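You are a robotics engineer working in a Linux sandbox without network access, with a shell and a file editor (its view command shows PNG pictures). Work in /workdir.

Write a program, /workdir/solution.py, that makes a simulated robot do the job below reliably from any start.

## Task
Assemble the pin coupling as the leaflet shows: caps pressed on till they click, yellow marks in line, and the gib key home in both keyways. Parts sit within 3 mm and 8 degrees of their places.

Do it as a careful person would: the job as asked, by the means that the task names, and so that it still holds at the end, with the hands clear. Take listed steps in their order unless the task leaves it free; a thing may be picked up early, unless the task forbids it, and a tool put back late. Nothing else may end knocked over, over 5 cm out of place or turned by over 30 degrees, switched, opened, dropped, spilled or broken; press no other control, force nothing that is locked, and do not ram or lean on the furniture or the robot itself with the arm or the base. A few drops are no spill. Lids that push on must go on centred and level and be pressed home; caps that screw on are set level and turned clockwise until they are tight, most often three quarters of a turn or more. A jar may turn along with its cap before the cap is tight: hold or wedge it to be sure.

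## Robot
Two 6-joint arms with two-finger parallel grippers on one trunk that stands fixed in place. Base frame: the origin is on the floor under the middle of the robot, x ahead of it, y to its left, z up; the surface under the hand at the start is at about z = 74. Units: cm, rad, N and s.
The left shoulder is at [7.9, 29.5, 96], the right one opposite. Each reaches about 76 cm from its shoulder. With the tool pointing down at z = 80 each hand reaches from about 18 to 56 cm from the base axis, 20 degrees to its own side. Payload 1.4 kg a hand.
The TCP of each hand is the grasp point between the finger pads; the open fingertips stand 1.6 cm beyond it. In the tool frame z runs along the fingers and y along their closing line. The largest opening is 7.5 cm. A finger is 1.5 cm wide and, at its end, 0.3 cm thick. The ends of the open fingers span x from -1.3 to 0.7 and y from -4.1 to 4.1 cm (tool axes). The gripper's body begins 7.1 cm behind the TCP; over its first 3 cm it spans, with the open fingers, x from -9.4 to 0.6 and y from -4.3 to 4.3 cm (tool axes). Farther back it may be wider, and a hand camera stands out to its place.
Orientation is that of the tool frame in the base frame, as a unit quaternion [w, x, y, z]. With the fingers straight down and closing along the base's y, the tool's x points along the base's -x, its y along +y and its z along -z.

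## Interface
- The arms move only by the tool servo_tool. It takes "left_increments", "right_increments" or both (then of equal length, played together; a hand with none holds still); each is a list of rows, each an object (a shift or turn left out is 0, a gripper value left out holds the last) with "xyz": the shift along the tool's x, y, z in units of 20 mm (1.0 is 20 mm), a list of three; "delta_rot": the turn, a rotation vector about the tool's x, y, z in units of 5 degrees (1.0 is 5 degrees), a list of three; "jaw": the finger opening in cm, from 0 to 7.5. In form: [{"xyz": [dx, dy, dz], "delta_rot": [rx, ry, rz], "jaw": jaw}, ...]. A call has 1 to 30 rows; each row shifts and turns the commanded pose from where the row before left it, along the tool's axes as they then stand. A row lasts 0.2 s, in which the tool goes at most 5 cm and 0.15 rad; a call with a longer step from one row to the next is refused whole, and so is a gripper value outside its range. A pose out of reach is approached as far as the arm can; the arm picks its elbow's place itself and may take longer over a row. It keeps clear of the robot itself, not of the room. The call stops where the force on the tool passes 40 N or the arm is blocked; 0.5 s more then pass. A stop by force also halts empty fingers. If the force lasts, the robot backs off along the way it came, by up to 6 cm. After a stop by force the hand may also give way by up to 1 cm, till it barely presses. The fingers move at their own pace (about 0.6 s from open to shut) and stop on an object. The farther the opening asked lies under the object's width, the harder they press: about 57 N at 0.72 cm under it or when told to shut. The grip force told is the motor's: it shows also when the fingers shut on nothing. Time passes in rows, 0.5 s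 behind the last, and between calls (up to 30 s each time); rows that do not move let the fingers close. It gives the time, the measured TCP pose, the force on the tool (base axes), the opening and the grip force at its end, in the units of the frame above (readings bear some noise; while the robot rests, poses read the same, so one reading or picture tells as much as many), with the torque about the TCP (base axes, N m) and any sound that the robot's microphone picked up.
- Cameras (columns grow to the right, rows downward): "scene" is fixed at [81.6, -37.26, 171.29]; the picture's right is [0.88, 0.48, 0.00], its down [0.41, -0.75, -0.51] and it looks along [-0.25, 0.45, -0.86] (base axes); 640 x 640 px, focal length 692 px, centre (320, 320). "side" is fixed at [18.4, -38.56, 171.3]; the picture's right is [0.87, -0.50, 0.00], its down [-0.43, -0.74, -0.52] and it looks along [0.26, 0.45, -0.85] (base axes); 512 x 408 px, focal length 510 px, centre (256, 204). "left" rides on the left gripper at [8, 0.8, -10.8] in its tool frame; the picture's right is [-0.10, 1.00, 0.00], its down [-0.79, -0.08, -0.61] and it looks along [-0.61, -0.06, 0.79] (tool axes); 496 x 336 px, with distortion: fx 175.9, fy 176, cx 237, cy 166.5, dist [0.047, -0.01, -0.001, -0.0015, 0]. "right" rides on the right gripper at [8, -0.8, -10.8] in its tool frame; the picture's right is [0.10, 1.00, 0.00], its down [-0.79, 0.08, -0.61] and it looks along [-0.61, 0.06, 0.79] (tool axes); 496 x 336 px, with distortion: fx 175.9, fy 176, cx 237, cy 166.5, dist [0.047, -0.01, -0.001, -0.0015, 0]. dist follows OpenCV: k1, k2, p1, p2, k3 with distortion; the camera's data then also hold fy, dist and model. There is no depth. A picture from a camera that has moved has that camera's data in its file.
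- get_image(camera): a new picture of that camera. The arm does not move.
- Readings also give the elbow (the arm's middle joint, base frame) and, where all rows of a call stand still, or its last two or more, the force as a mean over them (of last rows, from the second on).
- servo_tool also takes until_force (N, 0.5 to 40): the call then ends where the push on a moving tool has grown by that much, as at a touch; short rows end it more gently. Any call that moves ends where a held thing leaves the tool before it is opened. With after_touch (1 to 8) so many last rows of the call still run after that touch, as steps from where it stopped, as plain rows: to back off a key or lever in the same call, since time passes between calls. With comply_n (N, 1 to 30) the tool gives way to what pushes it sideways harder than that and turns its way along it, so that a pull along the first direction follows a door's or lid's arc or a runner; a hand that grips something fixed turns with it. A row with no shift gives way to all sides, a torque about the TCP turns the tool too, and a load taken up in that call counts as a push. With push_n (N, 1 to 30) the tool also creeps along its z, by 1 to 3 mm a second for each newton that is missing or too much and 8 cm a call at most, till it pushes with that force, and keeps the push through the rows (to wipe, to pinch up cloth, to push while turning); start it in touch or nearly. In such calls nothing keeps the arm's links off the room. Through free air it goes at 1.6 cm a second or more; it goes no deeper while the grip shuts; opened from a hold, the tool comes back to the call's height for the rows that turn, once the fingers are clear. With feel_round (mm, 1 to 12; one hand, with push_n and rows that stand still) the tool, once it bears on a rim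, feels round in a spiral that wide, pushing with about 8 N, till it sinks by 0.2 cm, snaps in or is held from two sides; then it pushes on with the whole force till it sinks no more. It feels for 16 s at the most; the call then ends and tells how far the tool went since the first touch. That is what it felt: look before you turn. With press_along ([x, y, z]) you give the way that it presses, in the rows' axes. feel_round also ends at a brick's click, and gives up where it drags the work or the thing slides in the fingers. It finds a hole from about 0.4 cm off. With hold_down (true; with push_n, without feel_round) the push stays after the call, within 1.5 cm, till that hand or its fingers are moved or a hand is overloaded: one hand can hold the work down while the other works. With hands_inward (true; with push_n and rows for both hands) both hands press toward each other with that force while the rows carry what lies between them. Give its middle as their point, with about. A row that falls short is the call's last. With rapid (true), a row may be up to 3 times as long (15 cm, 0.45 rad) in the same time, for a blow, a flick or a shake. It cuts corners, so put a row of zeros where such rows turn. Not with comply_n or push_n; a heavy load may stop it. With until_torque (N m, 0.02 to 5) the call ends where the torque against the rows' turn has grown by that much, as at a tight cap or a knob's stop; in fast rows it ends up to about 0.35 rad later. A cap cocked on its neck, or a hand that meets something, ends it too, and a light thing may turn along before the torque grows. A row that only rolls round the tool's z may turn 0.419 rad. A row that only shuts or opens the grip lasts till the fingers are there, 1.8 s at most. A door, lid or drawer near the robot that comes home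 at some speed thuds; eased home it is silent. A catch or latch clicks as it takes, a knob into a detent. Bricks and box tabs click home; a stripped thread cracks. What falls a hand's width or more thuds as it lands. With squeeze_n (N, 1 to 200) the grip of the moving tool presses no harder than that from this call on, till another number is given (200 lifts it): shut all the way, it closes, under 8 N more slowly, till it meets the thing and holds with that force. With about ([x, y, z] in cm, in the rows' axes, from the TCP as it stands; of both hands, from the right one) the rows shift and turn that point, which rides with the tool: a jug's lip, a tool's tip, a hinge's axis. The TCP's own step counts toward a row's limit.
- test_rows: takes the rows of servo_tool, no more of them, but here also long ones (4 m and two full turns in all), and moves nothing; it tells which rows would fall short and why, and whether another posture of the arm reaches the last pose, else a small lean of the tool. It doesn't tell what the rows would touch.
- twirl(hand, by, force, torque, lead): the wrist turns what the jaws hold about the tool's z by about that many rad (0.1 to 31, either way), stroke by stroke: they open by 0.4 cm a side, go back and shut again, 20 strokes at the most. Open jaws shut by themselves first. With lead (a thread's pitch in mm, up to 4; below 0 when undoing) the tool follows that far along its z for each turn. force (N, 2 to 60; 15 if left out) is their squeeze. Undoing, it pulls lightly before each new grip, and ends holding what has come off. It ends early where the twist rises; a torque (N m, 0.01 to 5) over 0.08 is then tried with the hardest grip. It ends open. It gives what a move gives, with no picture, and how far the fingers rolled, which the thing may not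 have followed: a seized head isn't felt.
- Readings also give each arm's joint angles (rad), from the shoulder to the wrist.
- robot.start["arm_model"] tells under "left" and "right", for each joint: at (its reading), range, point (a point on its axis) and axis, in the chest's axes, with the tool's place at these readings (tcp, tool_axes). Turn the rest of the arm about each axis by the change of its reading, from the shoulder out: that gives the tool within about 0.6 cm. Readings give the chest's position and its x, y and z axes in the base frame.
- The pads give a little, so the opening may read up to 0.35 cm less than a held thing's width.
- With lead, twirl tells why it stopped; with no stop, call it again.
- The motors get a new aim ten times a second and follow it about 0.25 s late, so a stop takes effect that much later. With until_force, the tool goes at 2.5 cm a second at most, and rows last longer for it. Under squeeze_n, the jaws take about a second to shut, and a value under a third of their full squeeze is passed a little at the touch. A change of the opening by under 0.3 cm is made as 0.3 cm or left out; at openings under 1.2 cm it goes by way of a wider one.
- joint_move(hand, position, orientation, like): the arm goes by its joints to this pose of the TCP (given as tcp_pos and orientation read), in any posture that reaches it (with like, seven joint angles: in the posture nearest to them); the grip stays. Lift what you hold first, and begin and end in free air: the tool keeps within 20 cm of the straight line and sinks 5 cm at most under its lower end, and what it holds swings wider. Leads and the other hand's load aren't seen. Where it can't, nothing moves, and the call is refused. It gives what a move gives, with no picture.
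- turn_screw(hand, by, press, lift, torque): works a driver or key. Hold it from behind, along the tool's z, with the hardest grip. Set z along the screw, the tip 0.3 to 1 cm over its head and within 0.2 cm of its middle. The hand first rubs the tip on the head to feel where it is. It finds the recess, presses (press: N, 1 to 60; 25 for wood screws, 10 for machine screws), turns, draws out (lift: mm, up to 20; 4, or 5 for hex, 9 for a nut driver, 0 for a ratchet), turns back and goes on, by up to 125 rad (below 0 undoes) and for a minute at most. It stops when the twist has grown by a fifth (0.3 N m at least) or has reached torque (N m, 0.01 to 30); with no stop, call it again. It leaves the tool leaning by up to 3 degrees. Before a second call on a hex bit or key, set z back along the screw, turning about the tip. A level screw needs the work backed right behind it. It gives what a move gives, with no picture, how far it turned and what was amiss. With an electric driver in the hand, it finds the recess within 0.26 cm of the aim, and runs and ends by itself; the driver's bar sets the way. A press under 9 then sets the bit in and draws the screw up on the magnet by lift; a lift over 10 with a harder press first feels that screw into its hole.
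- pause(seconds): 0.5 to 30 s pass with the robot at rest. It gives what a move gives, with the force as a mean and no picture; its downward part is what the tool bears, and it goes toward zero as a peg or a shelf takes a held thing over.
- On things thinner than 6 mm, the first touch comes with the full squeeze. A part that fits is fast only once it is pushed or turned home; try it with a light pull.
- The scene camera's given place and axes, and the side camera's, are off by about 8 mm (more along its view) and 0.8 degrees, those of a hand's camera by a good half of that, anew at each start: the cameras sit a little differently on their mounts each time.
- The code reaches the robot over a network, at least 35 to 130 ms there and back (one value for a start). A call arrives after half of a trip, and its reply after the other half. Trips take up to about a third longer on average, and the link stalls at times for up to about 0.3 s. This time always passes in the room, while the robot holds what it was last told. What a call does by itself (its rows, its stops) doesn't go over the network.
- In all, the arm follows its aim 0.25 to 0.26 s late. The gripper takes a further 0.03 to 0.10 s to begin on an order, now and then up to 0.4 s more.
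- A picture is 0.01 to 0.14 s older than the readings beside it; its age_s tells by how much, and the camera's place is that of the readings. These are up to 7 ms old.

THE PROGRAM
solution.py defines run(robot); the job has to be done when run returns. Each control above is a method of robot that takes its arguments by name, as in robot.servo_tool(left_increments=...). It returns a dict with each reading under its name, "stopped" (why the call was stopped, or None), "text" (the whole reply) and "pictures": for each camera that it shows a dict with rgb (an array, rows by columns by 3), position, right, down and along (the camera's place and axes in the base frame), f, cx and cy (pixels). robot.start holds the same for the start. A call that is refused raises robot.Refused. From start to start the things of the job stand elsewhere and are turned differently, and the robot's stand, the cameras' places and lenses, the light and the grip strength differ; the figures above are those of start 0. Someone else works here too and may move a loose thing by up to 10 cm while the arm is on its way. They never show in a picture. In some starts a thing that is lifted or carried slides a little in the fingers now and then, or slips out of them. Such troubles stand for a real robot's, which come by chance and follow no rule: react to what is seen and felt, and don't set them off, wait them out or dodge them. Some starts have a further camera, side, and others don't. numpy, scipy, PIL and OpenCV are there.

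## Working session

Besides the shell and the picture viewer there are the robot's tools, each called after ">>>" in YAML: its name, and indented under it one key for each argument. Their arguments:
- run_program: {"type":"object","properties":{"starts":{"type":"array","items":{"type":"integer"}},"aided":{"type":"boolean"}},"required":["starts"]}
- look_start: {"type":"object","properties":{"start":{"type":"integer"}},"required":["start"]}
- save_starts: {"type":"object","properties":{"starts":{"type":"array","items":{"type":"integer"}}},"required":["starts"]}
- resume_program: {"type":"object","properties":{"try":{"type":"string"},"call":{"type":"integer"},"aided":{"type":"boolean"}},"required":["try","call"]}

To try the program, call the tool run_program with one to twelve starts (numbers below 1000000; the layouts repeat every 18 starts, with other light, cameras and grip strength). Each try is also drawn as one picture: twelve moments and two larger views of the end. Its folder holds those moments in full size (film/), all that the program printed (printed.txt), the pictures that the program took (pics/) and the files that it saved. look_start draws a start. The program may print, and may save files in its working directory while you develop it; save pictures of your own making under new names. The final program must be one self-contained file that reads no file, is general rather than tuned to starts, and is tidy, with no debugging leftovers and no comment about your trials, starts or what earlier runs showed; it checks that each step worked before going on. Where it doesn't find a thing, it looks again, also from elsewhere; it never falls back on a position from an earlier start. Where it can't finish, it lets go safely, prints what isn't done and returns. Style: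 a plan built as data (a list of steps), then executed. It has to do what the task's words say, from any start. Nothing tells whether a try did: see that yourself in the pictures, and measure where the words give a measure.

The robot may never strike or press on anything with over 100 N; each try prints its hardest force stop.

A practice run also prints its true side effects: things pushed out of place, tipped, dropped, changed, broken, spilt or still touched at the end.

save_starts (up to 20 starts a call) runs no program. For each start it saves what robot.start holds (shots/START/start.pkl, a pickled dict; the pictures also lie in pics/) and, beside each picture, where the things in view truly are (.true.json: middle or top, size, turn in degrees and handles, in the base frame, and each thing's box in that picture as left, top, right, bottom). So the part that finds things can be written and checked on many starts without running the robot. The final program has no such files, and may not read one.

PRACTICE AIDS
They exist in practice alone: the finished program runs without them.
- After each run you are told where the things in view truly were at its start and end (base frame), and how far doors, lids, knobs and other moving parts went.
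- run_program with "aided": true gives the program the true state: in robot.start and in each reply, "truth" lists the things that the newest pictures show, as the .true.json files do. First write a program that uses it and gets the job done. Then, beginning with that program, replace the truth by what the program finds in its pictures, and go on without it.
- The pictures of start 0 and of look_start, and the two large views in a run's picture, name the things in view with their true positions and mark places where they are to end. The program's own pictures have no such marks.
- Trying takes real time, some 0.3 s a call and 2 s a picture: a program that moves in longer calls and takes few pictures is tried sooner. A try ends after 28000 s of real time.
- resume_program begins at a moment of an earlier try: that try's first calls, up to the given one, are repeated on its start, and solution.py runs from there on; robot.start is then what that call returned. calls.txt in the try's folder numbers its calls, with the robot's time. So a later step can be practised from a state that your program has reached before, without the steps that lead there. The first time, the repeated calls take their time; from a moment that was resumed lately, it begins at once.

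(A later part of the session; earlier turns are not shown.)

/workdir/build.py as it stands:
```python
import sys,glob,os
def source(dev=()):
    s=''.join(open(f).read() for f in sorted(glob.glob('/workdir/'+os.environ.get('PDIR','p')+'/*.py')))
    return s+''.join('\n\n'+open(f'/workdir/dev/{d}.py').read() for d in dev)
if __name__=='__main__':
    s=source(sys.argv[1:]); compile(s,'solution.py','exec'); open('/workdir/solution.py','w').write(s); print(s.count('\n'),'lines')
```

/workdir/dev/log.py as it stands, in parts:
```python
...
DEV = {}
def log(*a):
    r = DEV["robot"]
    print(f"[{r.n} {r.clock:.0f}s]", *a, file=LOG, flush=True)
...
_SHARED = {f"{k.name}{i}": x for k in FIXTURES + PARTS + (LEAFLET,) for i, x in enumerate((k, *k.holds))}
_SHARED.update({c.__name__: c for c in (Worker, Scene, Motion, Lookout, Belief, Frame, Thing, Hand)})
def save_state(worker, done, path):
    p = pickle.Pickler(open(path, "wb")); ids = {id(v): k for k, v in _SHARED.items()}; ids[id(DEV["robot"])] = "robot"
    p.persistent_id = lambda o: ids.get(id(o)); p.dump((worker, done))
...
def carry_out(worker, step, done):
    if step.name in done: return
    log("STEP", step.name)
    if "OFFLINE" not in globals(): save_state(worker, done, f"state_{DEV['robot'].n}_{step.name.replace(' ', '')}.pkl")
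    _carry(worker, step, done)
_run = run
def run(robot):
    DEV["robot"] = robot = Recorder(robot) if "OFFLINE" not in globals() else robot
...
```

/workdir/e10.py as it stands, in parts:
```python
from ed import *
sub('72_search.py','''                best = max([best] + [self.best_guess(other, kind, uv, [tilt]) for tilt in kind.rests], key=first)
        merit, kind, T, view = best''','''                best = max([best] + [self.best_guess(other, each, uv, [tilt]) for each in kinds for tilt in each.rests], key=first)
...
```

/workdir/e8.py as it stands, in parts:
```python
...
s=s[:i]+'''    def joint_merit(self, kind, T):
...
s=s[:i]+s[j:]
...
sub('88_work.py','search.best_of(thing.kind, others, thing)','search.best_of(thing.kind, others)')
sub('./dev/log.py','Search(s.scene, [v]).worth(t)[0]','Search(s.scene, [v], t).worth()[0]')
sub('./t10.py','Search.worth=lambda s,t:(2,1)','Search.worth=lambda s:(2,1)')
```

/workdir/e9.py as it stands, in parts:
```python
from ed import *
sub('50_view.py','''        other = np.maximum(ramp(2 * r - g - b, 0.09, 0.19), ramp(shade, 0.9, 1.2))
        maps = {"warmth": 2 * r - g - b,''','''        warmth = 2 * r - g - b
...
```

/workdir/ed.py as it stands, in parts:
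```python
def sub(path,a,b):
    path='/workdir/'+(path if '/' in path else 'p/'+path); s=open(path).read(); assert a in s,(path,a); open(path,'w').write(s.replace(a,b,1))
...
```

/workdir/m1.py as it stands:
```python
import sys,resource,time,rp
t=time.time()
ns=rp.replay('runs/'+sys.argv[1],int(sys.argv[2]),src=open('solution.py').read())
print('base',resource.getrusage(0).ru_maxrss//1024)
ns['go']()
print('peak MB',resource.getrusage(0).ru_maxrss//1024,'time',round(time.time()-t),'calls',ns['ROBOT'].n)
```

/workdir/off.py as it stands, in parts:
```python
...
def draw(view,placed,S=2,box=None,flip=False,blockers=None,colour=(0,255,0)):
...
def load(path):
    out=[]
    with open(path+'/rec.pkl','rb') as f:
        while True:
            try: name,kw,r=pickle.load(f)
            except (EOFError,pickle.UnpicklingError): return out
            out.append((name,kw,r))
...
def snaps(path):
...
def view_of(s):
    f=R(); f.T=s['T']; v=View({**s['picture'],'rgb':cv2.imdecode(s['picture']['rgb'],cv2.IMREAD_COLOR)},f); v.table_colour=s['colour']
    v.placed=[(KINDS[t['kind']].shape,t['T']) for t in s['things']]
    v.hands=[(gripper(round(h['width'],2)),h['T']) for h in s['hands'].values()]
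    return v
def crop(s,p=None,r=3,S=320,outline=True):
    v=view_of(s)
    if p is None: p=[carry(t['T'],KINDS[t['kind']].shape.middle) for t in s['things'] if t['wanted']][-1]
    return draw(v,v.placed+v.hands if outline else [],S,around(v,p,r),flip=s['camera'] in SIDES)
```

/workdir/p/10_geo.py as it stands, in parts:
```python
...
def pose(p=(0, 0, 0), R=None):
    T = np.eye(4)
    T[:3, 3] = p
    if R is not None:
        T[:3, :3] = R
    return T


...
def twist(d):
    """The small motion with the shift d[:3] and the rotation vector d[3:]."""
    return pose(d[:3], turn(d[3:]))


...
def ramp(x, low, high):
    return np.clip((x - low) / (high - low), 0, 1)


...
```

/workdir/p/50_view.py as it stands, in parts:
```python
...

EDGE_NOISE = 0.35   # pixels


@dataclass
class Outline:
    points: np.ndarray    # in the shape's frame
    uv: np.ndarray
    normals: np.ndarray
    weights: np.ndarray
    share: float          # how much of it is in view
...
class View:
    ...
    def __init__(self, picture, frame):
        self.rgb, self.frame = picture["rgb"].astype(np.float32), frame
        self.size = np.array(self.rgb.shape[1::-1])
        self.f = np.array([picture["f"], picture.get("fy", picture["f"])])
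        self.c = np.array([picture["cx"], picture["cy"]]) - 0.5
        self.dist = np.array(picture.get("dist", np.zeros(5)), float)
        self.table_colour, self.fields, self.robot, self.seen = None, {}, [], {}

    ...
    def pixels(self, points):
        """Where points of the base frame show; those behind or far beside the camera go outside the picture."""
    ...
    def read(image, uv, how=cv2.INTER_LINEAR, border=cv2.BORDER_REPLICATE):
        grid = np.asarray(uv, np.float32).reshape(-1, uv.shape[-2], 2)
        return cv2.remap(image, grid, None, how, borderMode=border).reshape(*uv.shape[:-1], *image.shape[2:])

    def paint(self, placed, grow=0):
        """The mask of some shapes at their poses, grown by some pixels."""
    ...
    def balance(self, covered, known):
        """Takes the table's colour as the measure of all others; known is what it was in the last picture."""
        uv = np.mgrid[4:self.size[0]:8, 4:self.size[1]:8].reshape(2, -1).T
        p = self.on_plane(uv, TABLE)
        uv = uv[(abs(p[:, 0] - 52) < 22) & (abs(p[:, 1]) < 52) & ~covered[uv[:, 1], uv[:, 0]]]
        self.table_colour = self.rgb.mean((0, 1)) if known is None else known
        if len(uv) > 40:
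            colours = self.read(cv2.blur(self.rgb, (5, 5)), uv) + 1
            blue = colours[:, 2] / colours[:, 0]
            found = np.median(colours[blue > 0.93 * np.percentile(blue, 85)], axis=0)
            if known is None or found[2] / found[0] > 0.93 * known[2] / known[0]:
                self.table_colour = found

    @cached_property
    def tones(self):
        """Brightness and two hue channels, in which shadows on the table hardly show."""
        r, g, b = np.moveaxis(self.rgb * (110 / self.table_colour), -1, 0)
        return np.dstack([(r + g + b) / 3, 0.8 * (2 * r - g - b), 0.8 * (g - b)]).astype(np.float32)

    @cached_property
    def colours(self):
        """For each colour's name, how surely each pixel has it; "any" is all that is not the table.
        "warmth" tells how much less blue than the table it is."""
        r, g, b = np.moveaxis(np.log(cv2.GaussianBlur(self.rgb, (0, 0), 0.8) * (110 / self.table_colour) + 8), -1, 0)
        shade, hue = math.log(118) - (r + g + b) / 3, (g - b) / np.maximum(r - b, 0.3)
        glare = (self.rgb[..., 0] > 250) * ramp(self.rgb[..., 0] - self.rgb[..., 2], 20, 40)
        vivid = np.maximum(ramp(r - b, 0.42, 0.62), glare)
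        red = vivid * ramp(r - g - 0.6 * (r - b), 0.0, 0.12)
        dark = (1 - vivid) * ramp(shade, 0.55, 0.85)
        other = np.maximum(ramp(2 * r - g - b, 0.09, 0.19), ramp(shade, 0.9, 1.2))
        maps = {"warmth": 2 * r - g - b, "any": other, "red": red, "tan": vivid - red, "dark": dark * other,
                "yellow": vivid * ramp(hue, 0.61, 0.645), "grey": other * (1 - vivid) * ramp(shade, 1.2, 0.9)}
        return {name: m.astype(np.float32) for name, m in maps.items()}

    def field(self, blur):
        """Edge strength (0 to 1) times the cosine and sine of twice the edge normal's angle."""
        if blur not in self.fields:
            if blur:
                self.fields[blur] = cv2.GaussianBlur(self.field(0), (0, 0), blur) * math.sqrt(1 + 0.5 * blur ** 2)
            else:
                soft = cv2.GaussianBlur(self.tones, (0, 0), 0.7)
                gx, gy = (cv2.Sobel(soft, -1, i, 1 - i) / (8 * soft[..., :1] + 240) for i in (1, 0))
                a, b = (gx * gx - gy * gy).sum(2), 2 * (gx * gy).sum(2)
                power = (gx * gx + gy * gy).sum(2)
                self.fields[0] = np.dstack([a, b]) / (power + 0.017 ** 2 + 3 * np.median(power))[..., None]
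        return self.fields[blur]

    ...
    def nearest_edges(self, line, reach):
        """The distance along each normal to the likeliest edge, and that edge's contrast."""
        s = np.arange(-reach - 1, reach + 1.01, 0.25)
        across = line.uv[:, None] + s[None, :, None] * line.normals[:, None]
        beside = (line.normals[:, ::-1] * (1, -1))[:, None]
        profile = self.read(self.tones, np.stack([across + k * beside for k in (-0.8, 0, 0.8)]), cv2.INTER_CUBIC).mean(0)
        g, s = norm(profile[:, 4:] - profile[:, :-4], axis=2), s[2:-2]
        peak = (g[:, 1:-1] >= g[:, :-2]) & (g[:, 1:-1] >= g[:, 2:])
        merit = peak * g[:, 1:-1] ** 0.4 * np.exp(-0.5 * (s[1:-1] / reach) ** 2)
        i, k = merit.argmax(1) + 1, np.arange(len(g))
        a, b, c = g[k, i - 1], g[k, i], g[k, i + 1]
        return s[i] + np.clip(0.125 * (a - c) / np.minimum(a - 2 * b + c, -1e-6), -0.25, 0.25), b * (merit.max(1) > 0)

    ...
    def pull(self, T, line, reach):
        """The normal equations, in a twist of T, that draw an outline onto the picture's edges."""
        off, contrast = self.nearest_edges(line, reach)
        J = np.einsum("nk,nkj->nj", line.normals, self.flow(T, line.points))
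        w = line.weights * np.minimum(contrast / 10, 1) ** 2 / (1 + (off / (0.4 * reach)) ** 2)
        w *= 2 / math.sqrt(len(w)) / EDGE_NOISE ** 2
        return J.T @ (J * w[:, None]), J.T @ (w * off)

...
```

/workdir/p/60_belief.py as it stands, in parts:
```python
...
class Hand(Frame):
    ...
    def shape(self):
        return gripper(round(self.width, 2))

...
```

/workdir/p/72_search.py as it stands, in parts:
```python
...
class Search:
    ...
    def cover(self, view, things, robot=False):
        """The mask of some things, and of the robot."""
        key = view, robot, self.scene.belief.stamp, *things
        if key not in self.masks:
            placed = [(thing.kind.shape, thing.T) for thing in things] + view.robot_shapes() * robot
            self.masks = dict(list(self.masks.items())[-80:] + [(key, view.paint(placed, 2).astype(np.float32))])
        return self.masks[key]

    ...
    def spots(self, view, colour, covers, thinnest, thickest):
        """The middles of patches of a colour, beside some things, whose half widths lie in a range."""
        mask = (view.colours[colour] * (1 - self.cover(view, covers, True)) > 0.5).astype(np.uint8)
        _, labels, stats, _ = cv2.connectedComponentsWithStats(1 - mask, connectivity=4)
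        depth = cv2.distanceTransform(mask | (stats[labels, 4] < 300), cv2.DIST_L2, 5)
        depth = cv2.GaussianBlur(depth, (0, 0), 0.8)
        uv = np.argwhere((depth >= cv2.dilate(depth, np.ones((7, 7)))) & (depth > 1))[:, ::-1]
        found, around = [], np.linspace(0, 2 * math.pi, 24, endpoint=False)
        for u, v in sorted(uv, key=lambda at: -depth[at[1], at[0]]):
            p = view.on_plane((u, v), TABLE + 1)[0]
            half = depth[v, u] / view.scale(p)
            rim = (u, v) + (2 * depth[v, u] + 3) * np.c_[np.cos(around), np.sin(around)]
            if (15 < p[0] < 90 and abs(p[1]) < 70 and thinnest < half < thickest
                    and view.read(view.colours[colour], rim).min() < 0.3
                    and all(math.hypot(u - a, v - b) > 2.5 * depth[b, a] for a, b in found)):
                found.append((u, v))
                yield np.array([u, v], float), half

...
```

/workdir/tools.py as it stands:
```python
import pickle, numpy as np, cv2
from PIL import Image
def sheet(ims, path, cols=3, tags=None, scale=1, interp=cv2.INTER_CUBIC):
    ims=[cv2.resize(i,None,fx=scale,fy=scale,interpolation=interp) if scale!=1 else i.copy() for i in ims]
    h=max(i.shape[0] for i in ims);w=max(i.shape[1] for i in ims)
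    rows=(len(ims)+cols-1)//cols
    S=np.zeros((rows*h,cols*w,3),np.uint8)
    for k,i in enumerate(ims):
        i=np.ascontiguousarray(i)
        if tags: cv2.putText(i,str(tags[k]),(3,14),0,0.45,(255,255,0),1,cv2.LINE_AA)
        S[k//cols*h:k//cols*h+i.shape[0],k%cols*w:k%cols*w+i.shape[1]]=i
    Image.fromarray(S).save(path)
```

```bash
cd /workdir && cat > e12.py <<'E'
from ed import *
sub('50_view.py','''EDGE_NOISE = 0.35   # pixels

''','''EDGE_NOISE = 0.35   # pixels
ONE = 4000          # in a packed image


def packed(image):
    """An image in fixed point, to save memory."""
    return np.rint(np.clip(image, -8, 8) * np.float32(ONE)).astype(np.int16)

''')
sub('50_view.py','''picture["rgb"].astype(np.float32), frame''','''picture["rgb"], frame''')
sub('50_view.py','''        grid = np.asarray(uv, np.float32).reshape(-1, uv.shape[-2], 2)
        return cv2.remap(image, grid, None, how, borderMode=border).reshape(*uv.shape[:-1], *image.shape[2:])
''','''        """The values of a packed image between its pixels."""
        grid = np.asarray(uv, np.float32).reshape(-1, uv.shape[-2], 2)
        return cv2.remap(image, grid, None, how, borderMode=border).reshape(*uv.shape[:-1], *image.shape[2:]) / np.float32(ONE)
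''')
sub('50_view.py','''colours = self.read(cv2.blur(self.rgb, (5, 5)), uv) + 1''','''colours = cv2.blur(self.rgb.astype(np.float32), (5, 5))[uv[:, 1], uv[:, 0]] + 1''')
sub('50_view.py','''    @cached_property
    def tones(self):''','''    def balanced(self):
        """The picture in shares of the table's colour."""
        return self.rgb / self.table_colour.astype(np.float32)

    @cached_property
    def tones(self):''')
sub('50_view.py','''np.moveaxis(self.rgb * (110 / self.table_colour), -1, 0)
        return np.dstack([(r + g + b) / 3, 0.8 * (2 * r - g - b), 0.8 * (g - b)]).astype(np.float32)''','''np.moveaxis(self.balanced(), -1, 0)
        return packed(np.dstack([(r + g + b) / 3, 0.8 * (2 * r - g - b), 0.8 * (g - b)]))''')
sub('50_view.py','''np.log(cv2.GaussianBlur(self.rgb, (0, 0), 0.8) * (110 / self.table_colour) + 8), -1, 0)
        shade, hue = math.log(118) - (r + g + b) / 3,''','''np.log(cv2.GaussianBlur(self.balanced(), (0, 0), 0.8) + 0.073), -1, 0)
        shade, hue = 0.07 - (r + g + b) / 3,''')
sub('50_view.py','''ramp(self.rgb[..., 0] - self.rgb[..., 2], 20, 40)''','''ramp(self.rgb[..., 0].astype(np.float32) - self.rgb[..., 2], 20, 40)''')
sub('50_view.py','''{name: m.astype(np.float32) for name, m in maps.items()}''','''{name: packed(image) for name, image in maps.items()}''')
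sub('50_view.py','''cv2.GaussianBlur(self.field(0), (0, 0), blur) * math.sqrt(1 + 0.5 * blur ** 2)''','''packed(cv2.GaussianBlur(self.field(0) / np.float32(ONE), (0, 0), blur) * math.sqrt(1 + 0.5 * blur ** 2))''')
sub('50_view.py','''soft = cv2.GaussianBlur(self.tones, (0, 0), 0.7)''','''soft = cv2.GaussianBlur(self.tones / np.float32(ONE), (0, 0), 0.7)''')
sub('50_view.py','''(8 * soft[..., :1] + 240)''','''(8 * soft[..., :1] + 2.2)''')
sub('50_view.py','''self.fields[0] = np.dstack([a, b]) / (power + 0.017 ** 2 + 3 * np.median(power))[..., None]''','''self.fields[0] = packed(np.dstack([a, b]) / (power + 0.017 ** 2 + 3 * np.median(power))[..., None])''')
sub('50_view.py','''np.minimum(a - 2 * b + c, -1e-6)''','''np.minimum(a - 2 * b + c, -1e-8)''')
sub('50_view.py','''np.minimum(contrast / 10, 1)''','''np.minimum(contrast / 0.09, 1)''')
sub('72_search.py','''[-80:] + [(key, view.paint(placed, 2).astype(np.float32))])''','''[-60:] + [(key, view.paint(placed, 2) * np.int16(ONE))])''')
sub('72_search.py','''(view.colours[colour] * (1 - self.cover(view, covers, True)) > 0.5).astype(np.uint8)''','''(view.colours[colour] - self.cover(view, covers, True) > ONE / 2).astype(np.uint8)''')
sub('./dev/log.py','''(Worker, Scene, Motion, Lookout, Belief, Frame, Thing, Hand)''','''(Worker, Scene, Motion, Lookout, Belief, Frame, Thing, Hand, Seat)''')
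sub('./dev/log.py','''    if "OFFLINE" not in globals(): save_state(worker, done, f"state_{DEV['robot'].n}_{step.name.replace(' ', '')}.pkl")
''','''    try:
        if "OFFLINE" not in globals(): save_state(worker, done, f"state_{DEV['robot'].n}_{step.name.replace(' ', '')}.pkl")
    except Exception as e: log("NOSTATE", repr(e))
''')
E
python3 e12.py && python3 build.py rec log snap goon && python3 m1.py 012_start89 66 && cat off.py && cat p/76_grips.py
```

```text
2681 lines
base 87
peak MB 236 time 28 calls 66
import sys,pickle,json,time
sys.path.insert(0,'/workdir')
from build import source
from tools import sheet
exec(compile(source(),'solution.py','exec'))
open('/workdir/v/solution.py','w').write(source())
np.set_printoptions(precision=2,suppress=True,linewidth=200)
def draw(view,placed,S=2,box=None,flip=False,blockers=None,colour=(0,255,0)):
    im=(255*(view.rgb/255.)**0.7).astype(np.uint8)
    x0,y0,x1,y1=box or (0,0,*view.size)
    x0,y0=max(int(x0),0),max(int(y0),0)
    im=np.ascontiguousarray(im[y0:int(y1),x0:int(x1)])
    if S>20: S=S/max(im.shape[:2])
    im=cv2.resize(im,None,fx=S,fy=S,interpolation=cv2.INTER_CUBIC)
    for sh,T in placed:
        if not(sh.rims or sh.lines): continue
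        l=view.outline(sh,T,view.before(sh,T,[x for x in (blockers or placed) if x[0] is not sh or not np.allclose(x[1],T)]),max(1.0,5/S))
        for u in l.uv: cv2.circle(im,tuple((((u-[x0,y0]+0.5)*S-0.5)*16).astype(int).tolist()),10,colour,-1,cv2.LINE_AA,4)
    return im[::-1,::-1] if flip else im
def around(view,p,r):
    u=view.pixels(np.array(p,float)); k=view.scale(np.array(p,float))*r
    return (u[0]-k,u[1]-k,u[0]+k,u[1]+k)
class R: pass
NAMES={'drive pin':PIN,'brass pin washer':WASHER,'rubber buffer':BUFFER,'keywayed shaft':SHAFT,'gib key':KEY,'centring piece':CENTRING,'upper coupling half':UPPER}
def truth_of(i):
    out=[]
    for c in ('scene','side','left','right'):
        try: T=json.load(open(f'/workdir/shots/{i}/pics/000_{c}.true.json'))['things']
        except FileNotFoundError: continue
        for t in T:
            if not any(o['name']==t['name'] and o['centre']==t['centre'] for o in out): out.append(t)
    return out
def report(S,truth):
    txt=[];worst=0
    pairs=[(min(S.all(NAMES.get(t['name'],CAP)),key=lambda x:norm(x.middle-t['centre'])).middle,t['centre']) for t in truth if S.all(NAMES.get(t['name'],CAP))]
    pairs=np.array([p for p in pairs if norm(p[0]-p[1])<3]); M=np.eye(4)
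    if len(pairs)>2:
        for _ in range(3):
            a,b=pairs[:,0,:2],pairs[:,1,:2]; w=1/(0.1+norm(carry(M,pairs[:,0])[:,:2]-b,axis=1)**2); ca,cb=w@a/w.sum(),w@b/w.sum()
            an=math.atan2(w@((a-ca)[:,0]*(b-cb)[:,1]-(a-ca)[:,1]*(b-cb)[:,0]),w@((a-ca)*(b-cb)).sum(1))
            M=pose(np.r_[cb,0])@pose(R=turn(an*Z))@pose(-np.r_[ca,0])
    truth=[{**t,'centre':carry(inv(M),t['centre']).round(2),'yaw':t['yaw']-deg(azimuth(M[:3,0]))} for t in truth]
    for t in truth:
        k=NAMES.get(t['name'],CAP); c=[x for x in S.all(k)]
        if not c: txt.append(f"no {k.name}"); continue
        x=min(c,key=lambda x:norm(x.middle-t['centre'])); d=norm(x.middle-t['centre']); tilt=deg(angle_between(x.T[:3,2],Z))
        if d>1.2: txt.append(f"miss {k.name} {t['centre']} tilt {t['tilt']}"); continue
        worst=max(worst,d)
        if abs(tilt-t['tilt'])>8 and not(k.two_way and abs(180-tilt-t['tilt'])<8): txt.append(f"tilt {k.name} {tilt:.0f} vs {t['tilt']}")
        if k in(UPPER,KEY) or (k is SHAFT and x.turn_known):
            e=deg(wrap(azimuth(x.T[:3,1])-rad(t['yaw'])))
            if abs(e)>4: txt.append(f"yaw {k.name} {e:.0f}")
    lack={k.name:k.count-len(S.all(k)) for k in FIXTURES+PARTS+(LEAFLET,) if len(S.all(k))!=k.count}
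    return f"worst {worst:.2f} lack {lack} {txt} low {[(t.kind.name,round(float(t.merit),2)) for t in S.things if t.merit<1.3]}"
def load(path):
    out=[]
    with open(path+'/rec.pkl','rb') as f:
        while True:
            try: name,kw,r=pickle.load(f)
            except (EOFError,pickle.UnpicklingError): return out
            out.append((name,kw,r))
def unpack(r):
    r=dict(r)
    if r.get('pictures'): r['pictures']={c:{**p,'rgb':cv2.imdecode(p['rgb'],cv2.IMREAD_COLOR)} for c,p in r['pictures'].items()}
    return r
class Fake:
    "kinematic stand-in: rows are followed exactly; pictures are the start's"
    class Refused(Exception): pass
    def __init__(s,start):
        s.start=start; s.r={k:v for k,v in start.items() if k!='pictures'}; s.T={}
        for n in SIDES:
            w,x,y,z=start[n+'_orientation']; s.T[n]=pose(start[n+'_tcp_pos'],Rotation.from_quat([x,y,z,w]).as_matrix())
    def get_image(s,camera): return {'pictures':{camera:s.start['pictures'][camera]}}
    def servo_tool(s,**kw):
        for n in SIDES:
            for row in kw.get(n+'_increments',[]):
                d=np.r_[np.array(row.get('xyz',[0,0,0]))*2,np.radians(np.array(row.get('delta_rot',[0,0,0]))*5)]
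                assert norm(d[:3])<5 and norm(d[3:])<.15,d
                s.T[n]=s.T[n]@twist(d); s.r['clock']+=.2
                if 'jaw' in row: s.r[n+'_grip_width']=row['jaw']
            x,y,z,w=Rotation.from_matrix(s.T[n][:3,:3]).as_quat(); s.r[n+'_orientation']=[w,x,y,z]; s.r[n+'_tcp_pos']=s.T[n][:3,3].tolist()
        s.r['clock']+=.5
        return dict(s.r)
KINDS={k.name:k for k in FIXTURES+PARTS+(LEAFLET,)}
def snaps(path):
    import os
    if os.path.exists(path+'/snap.pkl'): return pickle.load(open(path+'/snap.pkl','rb'))
    rec,out=load(path),[]
    with open(path+'/meta.pkl','rb') as f:
        while True:
            try: s=pickle.load(f)
            except (EOFError,pickle.UnpicklingError): return out
            r=rec[s['n']][2]; out.append({**s,'picture':r['pictures'][s['camera']],'truth':r.get('truth')})
def view_of(s):
    f=R(); f.T=s['T']; v=View({**s['picture'],'rgb':cv2.imdecode(s['picture']['rgb'],cv2.IMREAD_COLOR)},f); v.table_colour=s['colour']
    v.placed=[(KINDS[t['kind']].shape,t['T']) for t in s['things']]
    v.hands=[(gripper(round(h['width'],2)),h['T']) for h in s['hands'].values()]
    return v
def crop(s,p=None,r=3,S=320,outline=True):
    v=view_of(s)
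    if p is None: p=[carry(t['T'],KINDS[t['kind']].shape.middle) for t in s['things'] if t['wanted']][-1]
    return draw(v,v.placed+v.hands if outline else [],S,around(v,p,r),flip=s['camera'] in SIDES)


# ---------------------------------------------------------------- choosing grips

TILTS = np.radians([-32, -25, -15, -5, 5, 15, 25, 33, 40, 46, 51, 55, 58, 62])
SPINS = [spun(rad(angle)) for angle in range(0, 360, 15)]
KEY_SPINS = [spun(rad(angle)) for angle in range(-45, 46, 15)]     # closing fingers turn the key in a round hole
MARGINS = {0.7: 0.0, 0.45: 0.3, 0.25: 1.0}     # room between an open finger and the part, and its cost
REGRIP_COST, RETRY_COST = 4.0, 3.0


@dataclass(eq=False)
class Grip:
    hold: Hold
    local: np.ndarray     # the part's pose in the tool frame


@dataclass(eq=False)
class Stance:
    """How a hand stands to a part that it takes or puts down."""
    cost: float
    hand: Hand
    grip: Grip
    variant: np.ndarray   # a turn of the part that makes no difference to the job
    opening: float
    lift: float           # how much higher the part and the open fingers are free

    def tool(self, P):
        return P @ self.variant @ inv(self.grip.local)


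@dataclass
class Route:
    """A grip for a part and the seat that it takes the part to, with the cost of the whole way."""
    cost: float = math.inf
    pick: Stance = None
    seat: Seat = None


def pad_point(tilt, rise):
    """The point of a pad that is to meet a part, that high over the pad's lowest corner."""
    ahead, _, up = attitude(0, tilt)
    outline = np.array([(PAD_NEAR, 0, -4), (PAD_NEAR, 0, PAD_END), (PAD_FAR, 0, PAD_END), (pad_far_edge(-4), 0, -4)])
    u, h = outline @ ahead, outline @ up
    k = h.argmin()
    near, far = np.interp(h[k] + rise, h[k::-1], u[k::-1]), np.interp(h[k] + rise, h[k:], u[k:])
    return up * (h[k] + rise) + ahead * min((near + far) / 2, near + 0.6)


def pinching(point, heading, tilt, rise):
    R = attitude(heading, tilt)
    return pose(point - R @ pad_point(tilt, rise), R)


def fingertips(T):
    """The height of the fingers' lowest corner."""
    return carry(T, [(PAD_NEAR, 0, PAD_END), (PAD_FAR, 0, PAD_END)])[:, 2].min()


def variants_of(kind):
    return [pose()] if kind.keyed else SPINS


def is_upright(P):
    return P[2, 2] > math.cos(rad(28))


def is_sound(kind, grip):
    """Whether the fingers meet the part with their pads alone."""
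    return kind.shape.distance(carry(inv(grip.local), hand_points(grip.hold.width + 0.2))).min() > 0.02


@lru_cache(maxsize=20)
def upright_grips(kind):
    grips = [Grip(hold, inv(pinching(hold.pinch, rad(heading), tilt, hold.rise)))
             for hold in kind.holds for heading in hold.headings for tilt in TILTS]
    return [grip for grip in grips if is_sound(kind, grip)]


def lying_grips(kind, P):
    """The grips for a part that doesn't stand, each with the end of it that is to come up."""
    ground, grips = carry(P, kind.shape.corners)[:, 2].min(), []
    ends = [pose()] + [pose(2 * kind.shape.middle[2] * Z, turn(math.pi * Y))] * kind.two_way
    headings = azimuth(P[:3, 2]) + np.radians([0, 180] if P[2, 2] > -0.9 else np.arange(0, 360, 30))
    for hold, V in product([hold for hold in kind.holds if hold.lying], ends):
        point = carry(P @ V, hold.pinch)
        rises = {min(rise, point[2] - ground - 0.14) for rise in (0.65, 0.4)}
        grips += [(Grip(hold, inv(pinching(point, heading, tilt, rise)) @ P @ V), [V])
                  for heading, tilt, rise in product(headings, TILTS, rises)]
    return [(grip, variants) for grip, variants in grips if is_sound(kind, grip)]


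def hover_of(hand, T, height):
    """The pose that high over a tool's pose, drawn back along the fingers' gap as far as it has to be."""
    behind = unit(np.cross(Z, T[:3, 1]))
    hovers = [shifted(T, height * Z + back * behind) for back in (0, 1, 2.5, 4)]
    return next((hover for hover in hovers if hand.leeway_at(angles_of(hand.side, hover)) > 0.02), hovers[0])


def awkwardness(hand, T, depth, least):
    """What speaks against a tool pose from which the hand also has to rise by depth."""
    q = angles_of(hand.side, T)
    spare = hand.leeway_at(q)
    if spare > least:
        spare = min(spare, hand.leeway_at(angles_of(hand.side, shifted(T, (depth + 0.4) * Z))))
    if spare <= least:
        return math.inf
    return 0.12 / (spare + 0.02) + ((tilt_of(T) - rad(15)) / rad(35)) ** 2 + 0.1 * q[5] ** 2


class Planner:
    """Finds how to bring one part to a seat: at once, or by way of places where it is gripped anew."""

    def __init__(self, scene, thing, care=1.0):
        self.scene, self.thing, self.kind, self.room = scene, thing, thing.kind, Room(scene, thing, care)
        self.least_leeway = 0.02 * care

    def stance(self, hand, grip, P, variants, depth):
        """The best way to have the part at P in that grip, or None."""
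        best, tools = None, [P @ V @ inv(grip.local) for V in variants]
        wider = [2.2 * abs(V[1, 0]) * (self.kind is KEY) for V in variants]
        costs = [awkwardness(hand, T, depth, self.least_leeway) + grip.hold.cost + more + RETRY_COST * self.scene.failures(hand, T)
                 for T, more in zip(tools, wider)]
        for i in np.argsort(costs):
            if costs[i] >= (best.cost if best else math.inf):
                break
            lift = max(depth, carry(P, self.kind.shape.corners)[:, 2].max() - fingertips(tools[i])) + 1.2
            hover = hover_of(hand, tools[i], lift)
            for margin, cost in MARGINS.items() if hand.leeway_at(angles_of(hand.side, hover)) > self.least_leeway else ():
                opening = grip.hold.width + 2 * margin + wider[i]
                gap = self.room.hand_gap(tools[i], opening)
                if gap > 0 and all(self.room.hand_gap(T, opening) > 0 for T in (hover, (hover + tools[i]) / 2)):
                    cost += costs[i] + 4 * max(0.25 - gap, 0)
                    if not best or cost < best.cost:
                        best = Stance(cost, hand, grip, variants[i], opening, lift)
                    break
        return best

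    def picks(self, P, depth, variants=None):
        """The ways to take the part from a pose, the best first."""
        if is_upright(P):
            grips = [(grip, variants or variants_of(self.kind)) for grip in upright_grips(self.kind)]
        else:
            grips = lying_grips(self.kind, P)
        stances = [self.stance(hand, grip, P, variants, depth) for hand in self.scene.hands.values() for grip, variants in grips]
        return sorted(filter(None, stances), key=lambda stance: stance.cost)

    def put(self, hand, grip, seat, short=0.0):
        """The best way to have the part in a seat, or that much short of it."""
        stance = self.stance(hand, grip, seat.over(short), variants_of(self.kind), max(seat.depth - short, 0))
        if stance and seat.lean:
            leant = self.stance(hand, grip, seat.leant().over(short), [stance.variant], 0)
            return leant and replace(leant, cost=(leant.cost + stance.cost) / 2, lift=max(leant.lift, stance.lift))
        return stance and replace(stance, lift=stance.lift + short)

    def leg(self, picks, seat, limit=math.inf):
        """The best route to a seat with one of some grips; it has no grip if none costs less than the limit."""
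        best = Route()
        for pick in picks:
            if pick.cost >= min(best.cost, limit):
                break
            put = self.put(pick.hand, pick.grip, seat)
            if put and pick.cost + put.cost < min(best.cost, limit):
                best = Route(pick.cost + put.cost, pick, seat)
        return best

    @cached_property
    def free_spots(self):
        """Points on the table with room for the part, those that both hands reach best first."""
        around = disc(max(self.kind.shape.radius + 2, 4), 0.5)
        around, spots = np.c_[around, np.full(len(around), 0.7)], []
        grid = [np.array([x, y, TABLE]) for x in range(24, 62, 2) for y in range(-40, 41, 2)]
        for p in sorted(grid, key=lambda p: sum((norm(p - root_of(side)) - 42) ** 2 for side in SIDES.values())):
            if (len(spots) < 12 and all(norm(p - q) > 7 for q in spots)
                    and (norm(self.scene.bare - p, axis=1) < 4).sum() > 40 and self.room.gap(p + around, 0.0) > 0.1):
                spots.append(p)
        return spots

    def stands(self, anyhow=False):
        """Places where the part can stand for a while, the safest first."""
        places = sockets_for(self.scene, self.kind, self.thing)
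        if 0 in self.kind.rests or anyhow:
            places += [Seat(None, pose(p)) for p in self.free_spots]
        return [replace(seat, local=seat.local @ V) for seat in places for V in (SPINS[::2] if self.kind.keyed else [pose()])]

    def beds(self):
        """Places where it can lie."""
        return [Seat(None, resting(self.kind, p, rad(tilt), rad(yaw), TABLE))
                for p in self.free_spots for tilt in self.kind.rests if 0 < abs(tilt) < 180 for yaw in range(0, 360, 30)]

    def by_stand(self, picks, seat, best):
        """The best route to a seat by way of a stand, unless another one is better."""
        lasts = self.picks(seat.T, seat.depth)[:40]
        for stand in self.stands():
            extra = REGRIP_COST + 4 * (self.kind is PIN and not stand.rims)
            second = self.leg(lasts, replace(stand.leant(), lean=0), best.cost - extra - picks[0].cost)
            first = self.leg(picks[:40], stand, best.cost - extra - second.cost) if second.pick else Route()
            if first.pick:
                best = replace(first, cost=first.cost + second.cost + extra)
        return best

    def to_stand(self, picks):
        """A route that brings a lying part to stand, if need be after laying it down elsewhere."""
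        stands = self.stands()
        best = min([Route()] + [self.leg(picks, stand) for stand in stands], key=lambda route: route.cost)
        firsts = () if best.pick else sorted((self.leg(picks, bed) for bed in self.beds()), key=lambda route: route.cost)
        for first in [route for route in firsts if route.pick]:
            seconds = self.picks(first.seat.T, 0.0)
            if any(self.leg(seconds, stand).pick for stand in stands):
                return first
        return best

    def route(self, seat):
        thing, best = self.thing, Route()
        picks = self.picks(thing.T, thing.depth, KEY_SPINS if self.kind is KEY and thing.depth < 2 else None)
        if picks and thing.turn_known:
            best = self.leg(picks, seat)
            if best.cost > REGRIP_COST + 2:
                best = self.by_stand(picks, seat, best)
        return self.to_stand(picks) if picks and not best.pick and not is_upright(thing.T) else best
```

```bash
cd /workdir && cat > t65.py <<'E'
from off import *
run,a,b=sys.argv[1],int(sys.argv[2]),int(sys.argv[3]); h=sys.argv[4]
rec=load('runs/'+run)
for i in range(a,b+1):
    name,kw,r=rec[i]
    if name=='get_image': print(i,'img',kw['camera']); continue
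    rows=kw.get(h+'_increments')
    if not rows: print(i,'other'); continue
    w,x,y,z=prev[h+'_orientation'] if 'prev' in dir() else r[h+'_orientation']
    T=pose(prev[h+'_tcp_pos'] if 'prev' in dir() else r[h+'_tcp_pos'],Rotation.from_quat([x,y,z,w]).as_matrix())
    for row in rows: T=T@twist(np.r_[np.array(row.get('xyz',[0,0,0]))*2,np.radians(np.array(row.get('delta_rot',[0,0,0]))*5)])
    print(i,len(rows),{k:v for k,v in kw.items() if 'incr' not in k},'aim',T[:3,3],'got',np.array(r[h+'_tcp_pos']),'F',np.array(r[h+'_ft_force']),'w',r[h+'_grip_width'],'q',np.array(r[h+'_joint angles']),(r['stopped'] or '')[:40], 'allow'*('allow' in r['text']))
    prev=r
E
python3 t65.py 012_start79 30 41 left; python3 t65.py 012_start79 49 59 left;  python3 - <<'E'
from off import *
ss=[s for s in snaps('runs/012_start79') if 30<s['n']<42 or 49<s['n']<60]
sheet([crop(s,np.array([65.5,24.1,75.1]),4) for s in ss],'v/a.png',4,[str(s['n']) for s in ss])
E
```

```text
30 13 {} aim [100.14  11.08  75.58] got [64.35 24.05 79.74] F [-0.3 -0.8  0.9] w 5.21 q [0.11 0.97 0.   1.24 0.26 1.62 0.1 ]  allow
31 img left
32 1 {} aim [64.43 24.39 79.08] got [64.46 24.39 79.11] F [-0.2 -0.7  1.2] w 4.6 q [0.1  0.98 0.   1.24 0.24 1.61 0.1 ]  allow
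33 img left
34 5 {'until_force': 14.0} aim [64.44 24.07 77.57] got [64.3  24.11 77.49] F [-3.3  1.6  0.6] w 4.6 q [0.11 1.01 0.   1.25 0.2  1.61 0.1 ]  allow
35 img left
36 1 {'until_force': 14.0} aim [64.48 24.09 77.35] got [64.48 24.11 77.3 ] F [-4.4  1.2  0.8] w 4.6 q [0.1  1.02 0.   1.24 0.2  1.61 0.1 ]  allow
37 img left
38 1 {'squeeze_n': 200} aim [64.48 24.11 77.3 ] got [64.59 24.1  77.4 ] F [-2.4  0.4  0.2] w 0.0 q [0.11 1.02 0.   1.24 0.2  1.62 0.1 ]  allow
39 1 {} aim [64.59 24.1  77.4 ] got [64.59 24.11 77.4 ] F [-1.1 -0.9  0.2] w 4.58 q [0.11 1.02 0.   1.24 0.2  1.62 0.1 ]  allow
40 5 {} aim [64.36 24.15 79.74] got [64.43 24.09 79.33] F [ 0.8  0.2 -0.7] w 4.58 q [0.11 0.98 0.   1.24 0.25 1.62 0.1 ]  allow
41 1 {} aim [64.53 24.13 79.86] got [64.42 24.08 79.8 ] F [-2.2  0.7 -0.3] w 4.58 q [0.11 0.97 0.   1.23 0.27 1.62 0.1 ]  allow
49 14 {} aim [83.54 -9.41 77.21] got [64.83 24.73 79.9 ] F [ 0.9 -0.4  1. ] w 5.19 q [-0.    1.1   0.    0.95  0.56  1.09 -0.63]  allow
50 img left
51 2 {} aim [64.86 25.6  79.05] got [64.79 25.55 78.96] F [1.3 0.5 0.6] w 4.58 q [-0.02  1.12  0.    0.96  0.54  1.08 -0.64]  allow
52 img left
53 4 {'until_force': 14.0} aim [64.87 25.61 77.51] got [64.81 25.66 77.52] F [-1.8  0.2  0.7] w 4.58 q [-0.02  1.15  0.    0.96  0.52  1.08 -0.65]  allow
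54 img left
55 1 {'until_force': 14.0} aim [64.94 25.64 77.33] got [64.96 25.63 77.28] F [1.2 0.4 0.9] w 4.58 q [-0.02  1.15  0.    0.96  0.51  1.08 -0.65]  allow
56 img left
57 1 {'squeeze_n': 200} aim [64.96 25.63 77.28] got [65.04 25.55 77.27] F [1.7 0.8 0.5] w 0.0 q [-0.02  1.15  0.    0.96  0.5   1.08 -0.65]  allow
58 1 {} aim [65.04 25.55 77.27] got [65.09 25.58 77.35] F [-3.1  0.   0.1] w 4.62 q [-0.02  1.15  0.    0.96  0.5   1.08 -0.65]  allow
59 5 {} aim [64.93 25.58 79.81] got [64.9  25.53 79.42] F [ 0.6  0.7 -2.1] w 4.62 q [-0.02  1.12  0.    0.95  0.56  1.08 -0.65]  allow
```

View /workdir/v/a.png

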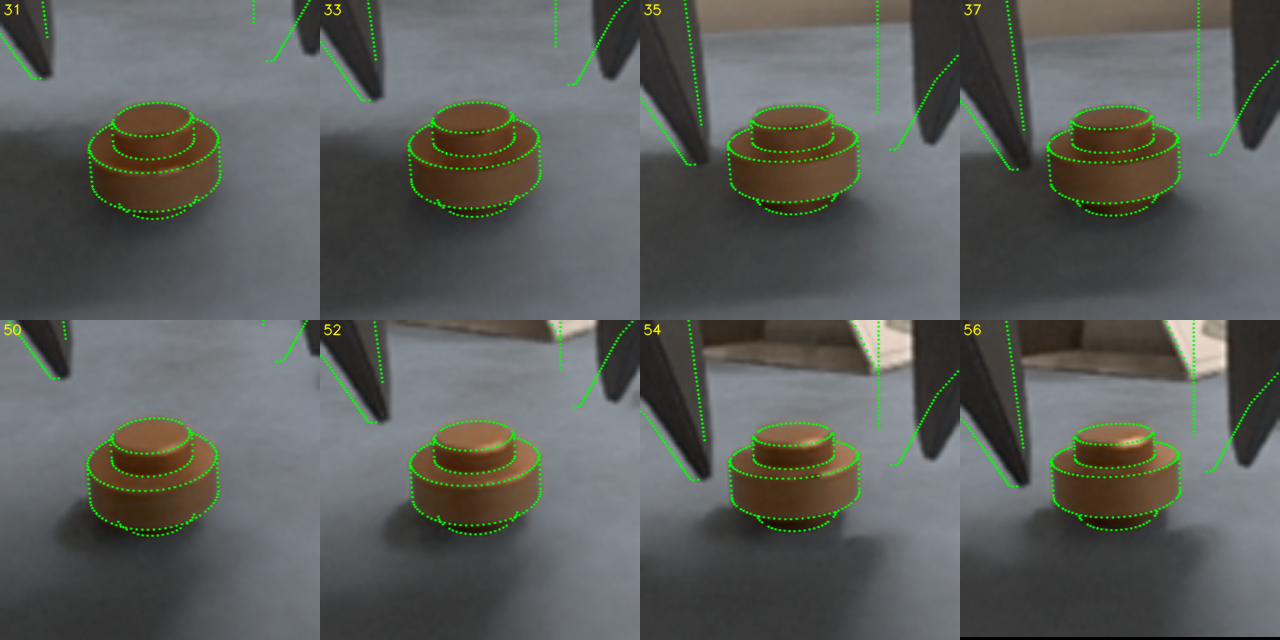

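```bash
cd /workdir && grep -n "def gripper" -B22 -A28 p/40_parts.py; grep -n "def mount_of" -A8 p/*.py; python3 - <<'E'
from off import *
ss=[s for s in snaps('runs/012_start79') if s['camera']=='left'][:6]
sheet([draw(view_of(s),view_of(s).hands,1.0) for s in ss],'v/a.png',3,[str(s['n']) for s in ss])
E
```

```text
149-
150-
151-# ---------------------------------------------------------------- the gripper, in the tool frame
152-
153-PAD_NEAR, PAD_FAR, PAD_END, PAD_FLARE = 0.25, -0.85, 1.6, 0.92
154-FINGER = ((PAD_END, -0.03, 0.28), (-1.11, 0.1, 0.77), (-4.9, 0.28, 2.35), (-7.1, 0.28, 2.35))  # z, inner y, outer y
155-HAND_BODY = (block((-9.4, 0.6), (-4.3, 4.3), (-10.8, -6.6)), block((-8.2, -0.6), (-3.8, 3.8), (-21, -10.8)))
156-HAND_CAMERA = (block((-1, 8), (-1.4, 1.4), (-12.6, -11.2)),
157-               Hull([(x, y, z) for y in (-2.4, 2.4) for x, z in ((8.4, -10.2), (10, -12), (8.4, -13.4), (6.8, -11.6))]))
158-
159-
160-def pad_far_edge(z):
161-    return PAD_FAR - PAD_FLARE * (PAD_END - z)
162-
163-
164-def finger_solids(sign, width):
165-    def section(z, inner, outer):
166-        return [(x, sign * (width / 2 + y), z) for x in (PAD_NEAR, pad_far_edge(z)) for y in (inner, outer)]
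167-    return [Hull(section(*a) + section(*b)) for a, b in zip(FINGER, FINGER[1:])]
168-
169-
170-@lru_cache(maxsize=200)
171:def gripper(width):
172-    """Fingers and body at an opening, with the finger edges that the hand's own camera sees."""
173-    shape = Shape(*finger_solids(1, width), *finger_solids(-1, width), *HAND_BODY, slack=0.05)
174-    for sign in (1, -1):
175-        shape.path(*[(PAD_NEAR, sign * (width / 2 + y), z) for z, y in [(PAD_END, 0.05)] + [(f[0], f[2]) for f in FINGER[:3]]])
176-        shape.path(*[(pad_far_edge(z), sign * (width / 2 + y), z) for z, y, _ in FINGER[:2]])
177-    return shape
178-
179-
180-@lru_cache(maxsize=1)
181-def hand_skin():
182-    """Points on the shut hand: each with the side that it moves to on opening and the room that it needs."""
183-    rows = []
184-    for sign in (1, -1):
185-        for solid, step in zip(finger_solids(sign, 0), (0.3, 0.6, 0.9)):
186-            p = skin_of(solid, step)
187-            rows.append(np.c_[p, np.full(len(p), sign), 0.12 + 0.06 * (PAD_END - p[:, 2])])
188-    for solid, step in zip(HAND_BODY + HAND_CAMERA, (1.0, 2.0, 0.8, 0.8)):
189-        p = skin_of(solid, step)
190-        rows.append(np.c_[p, np.zeros(len(p)), np.full(len(p), 0.7)])
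191-    return np.vstack(rows)
p/20_kin.py:70:def mount_of(side):
p/20_kin.py-71-    """The hand camera's nominal pose in the tool frame."""
p/20_kin.py-72-    along = unit(np.array([-0.609, -0.060 * side, 0.791]))
p/20_kin.py-73-    right = unit(np.cross(along, Z))
p/20_kin.py-74-    return pose((8, 0.8 * side, -10.8), np.c_[right, np.cross(along, right), along])
```

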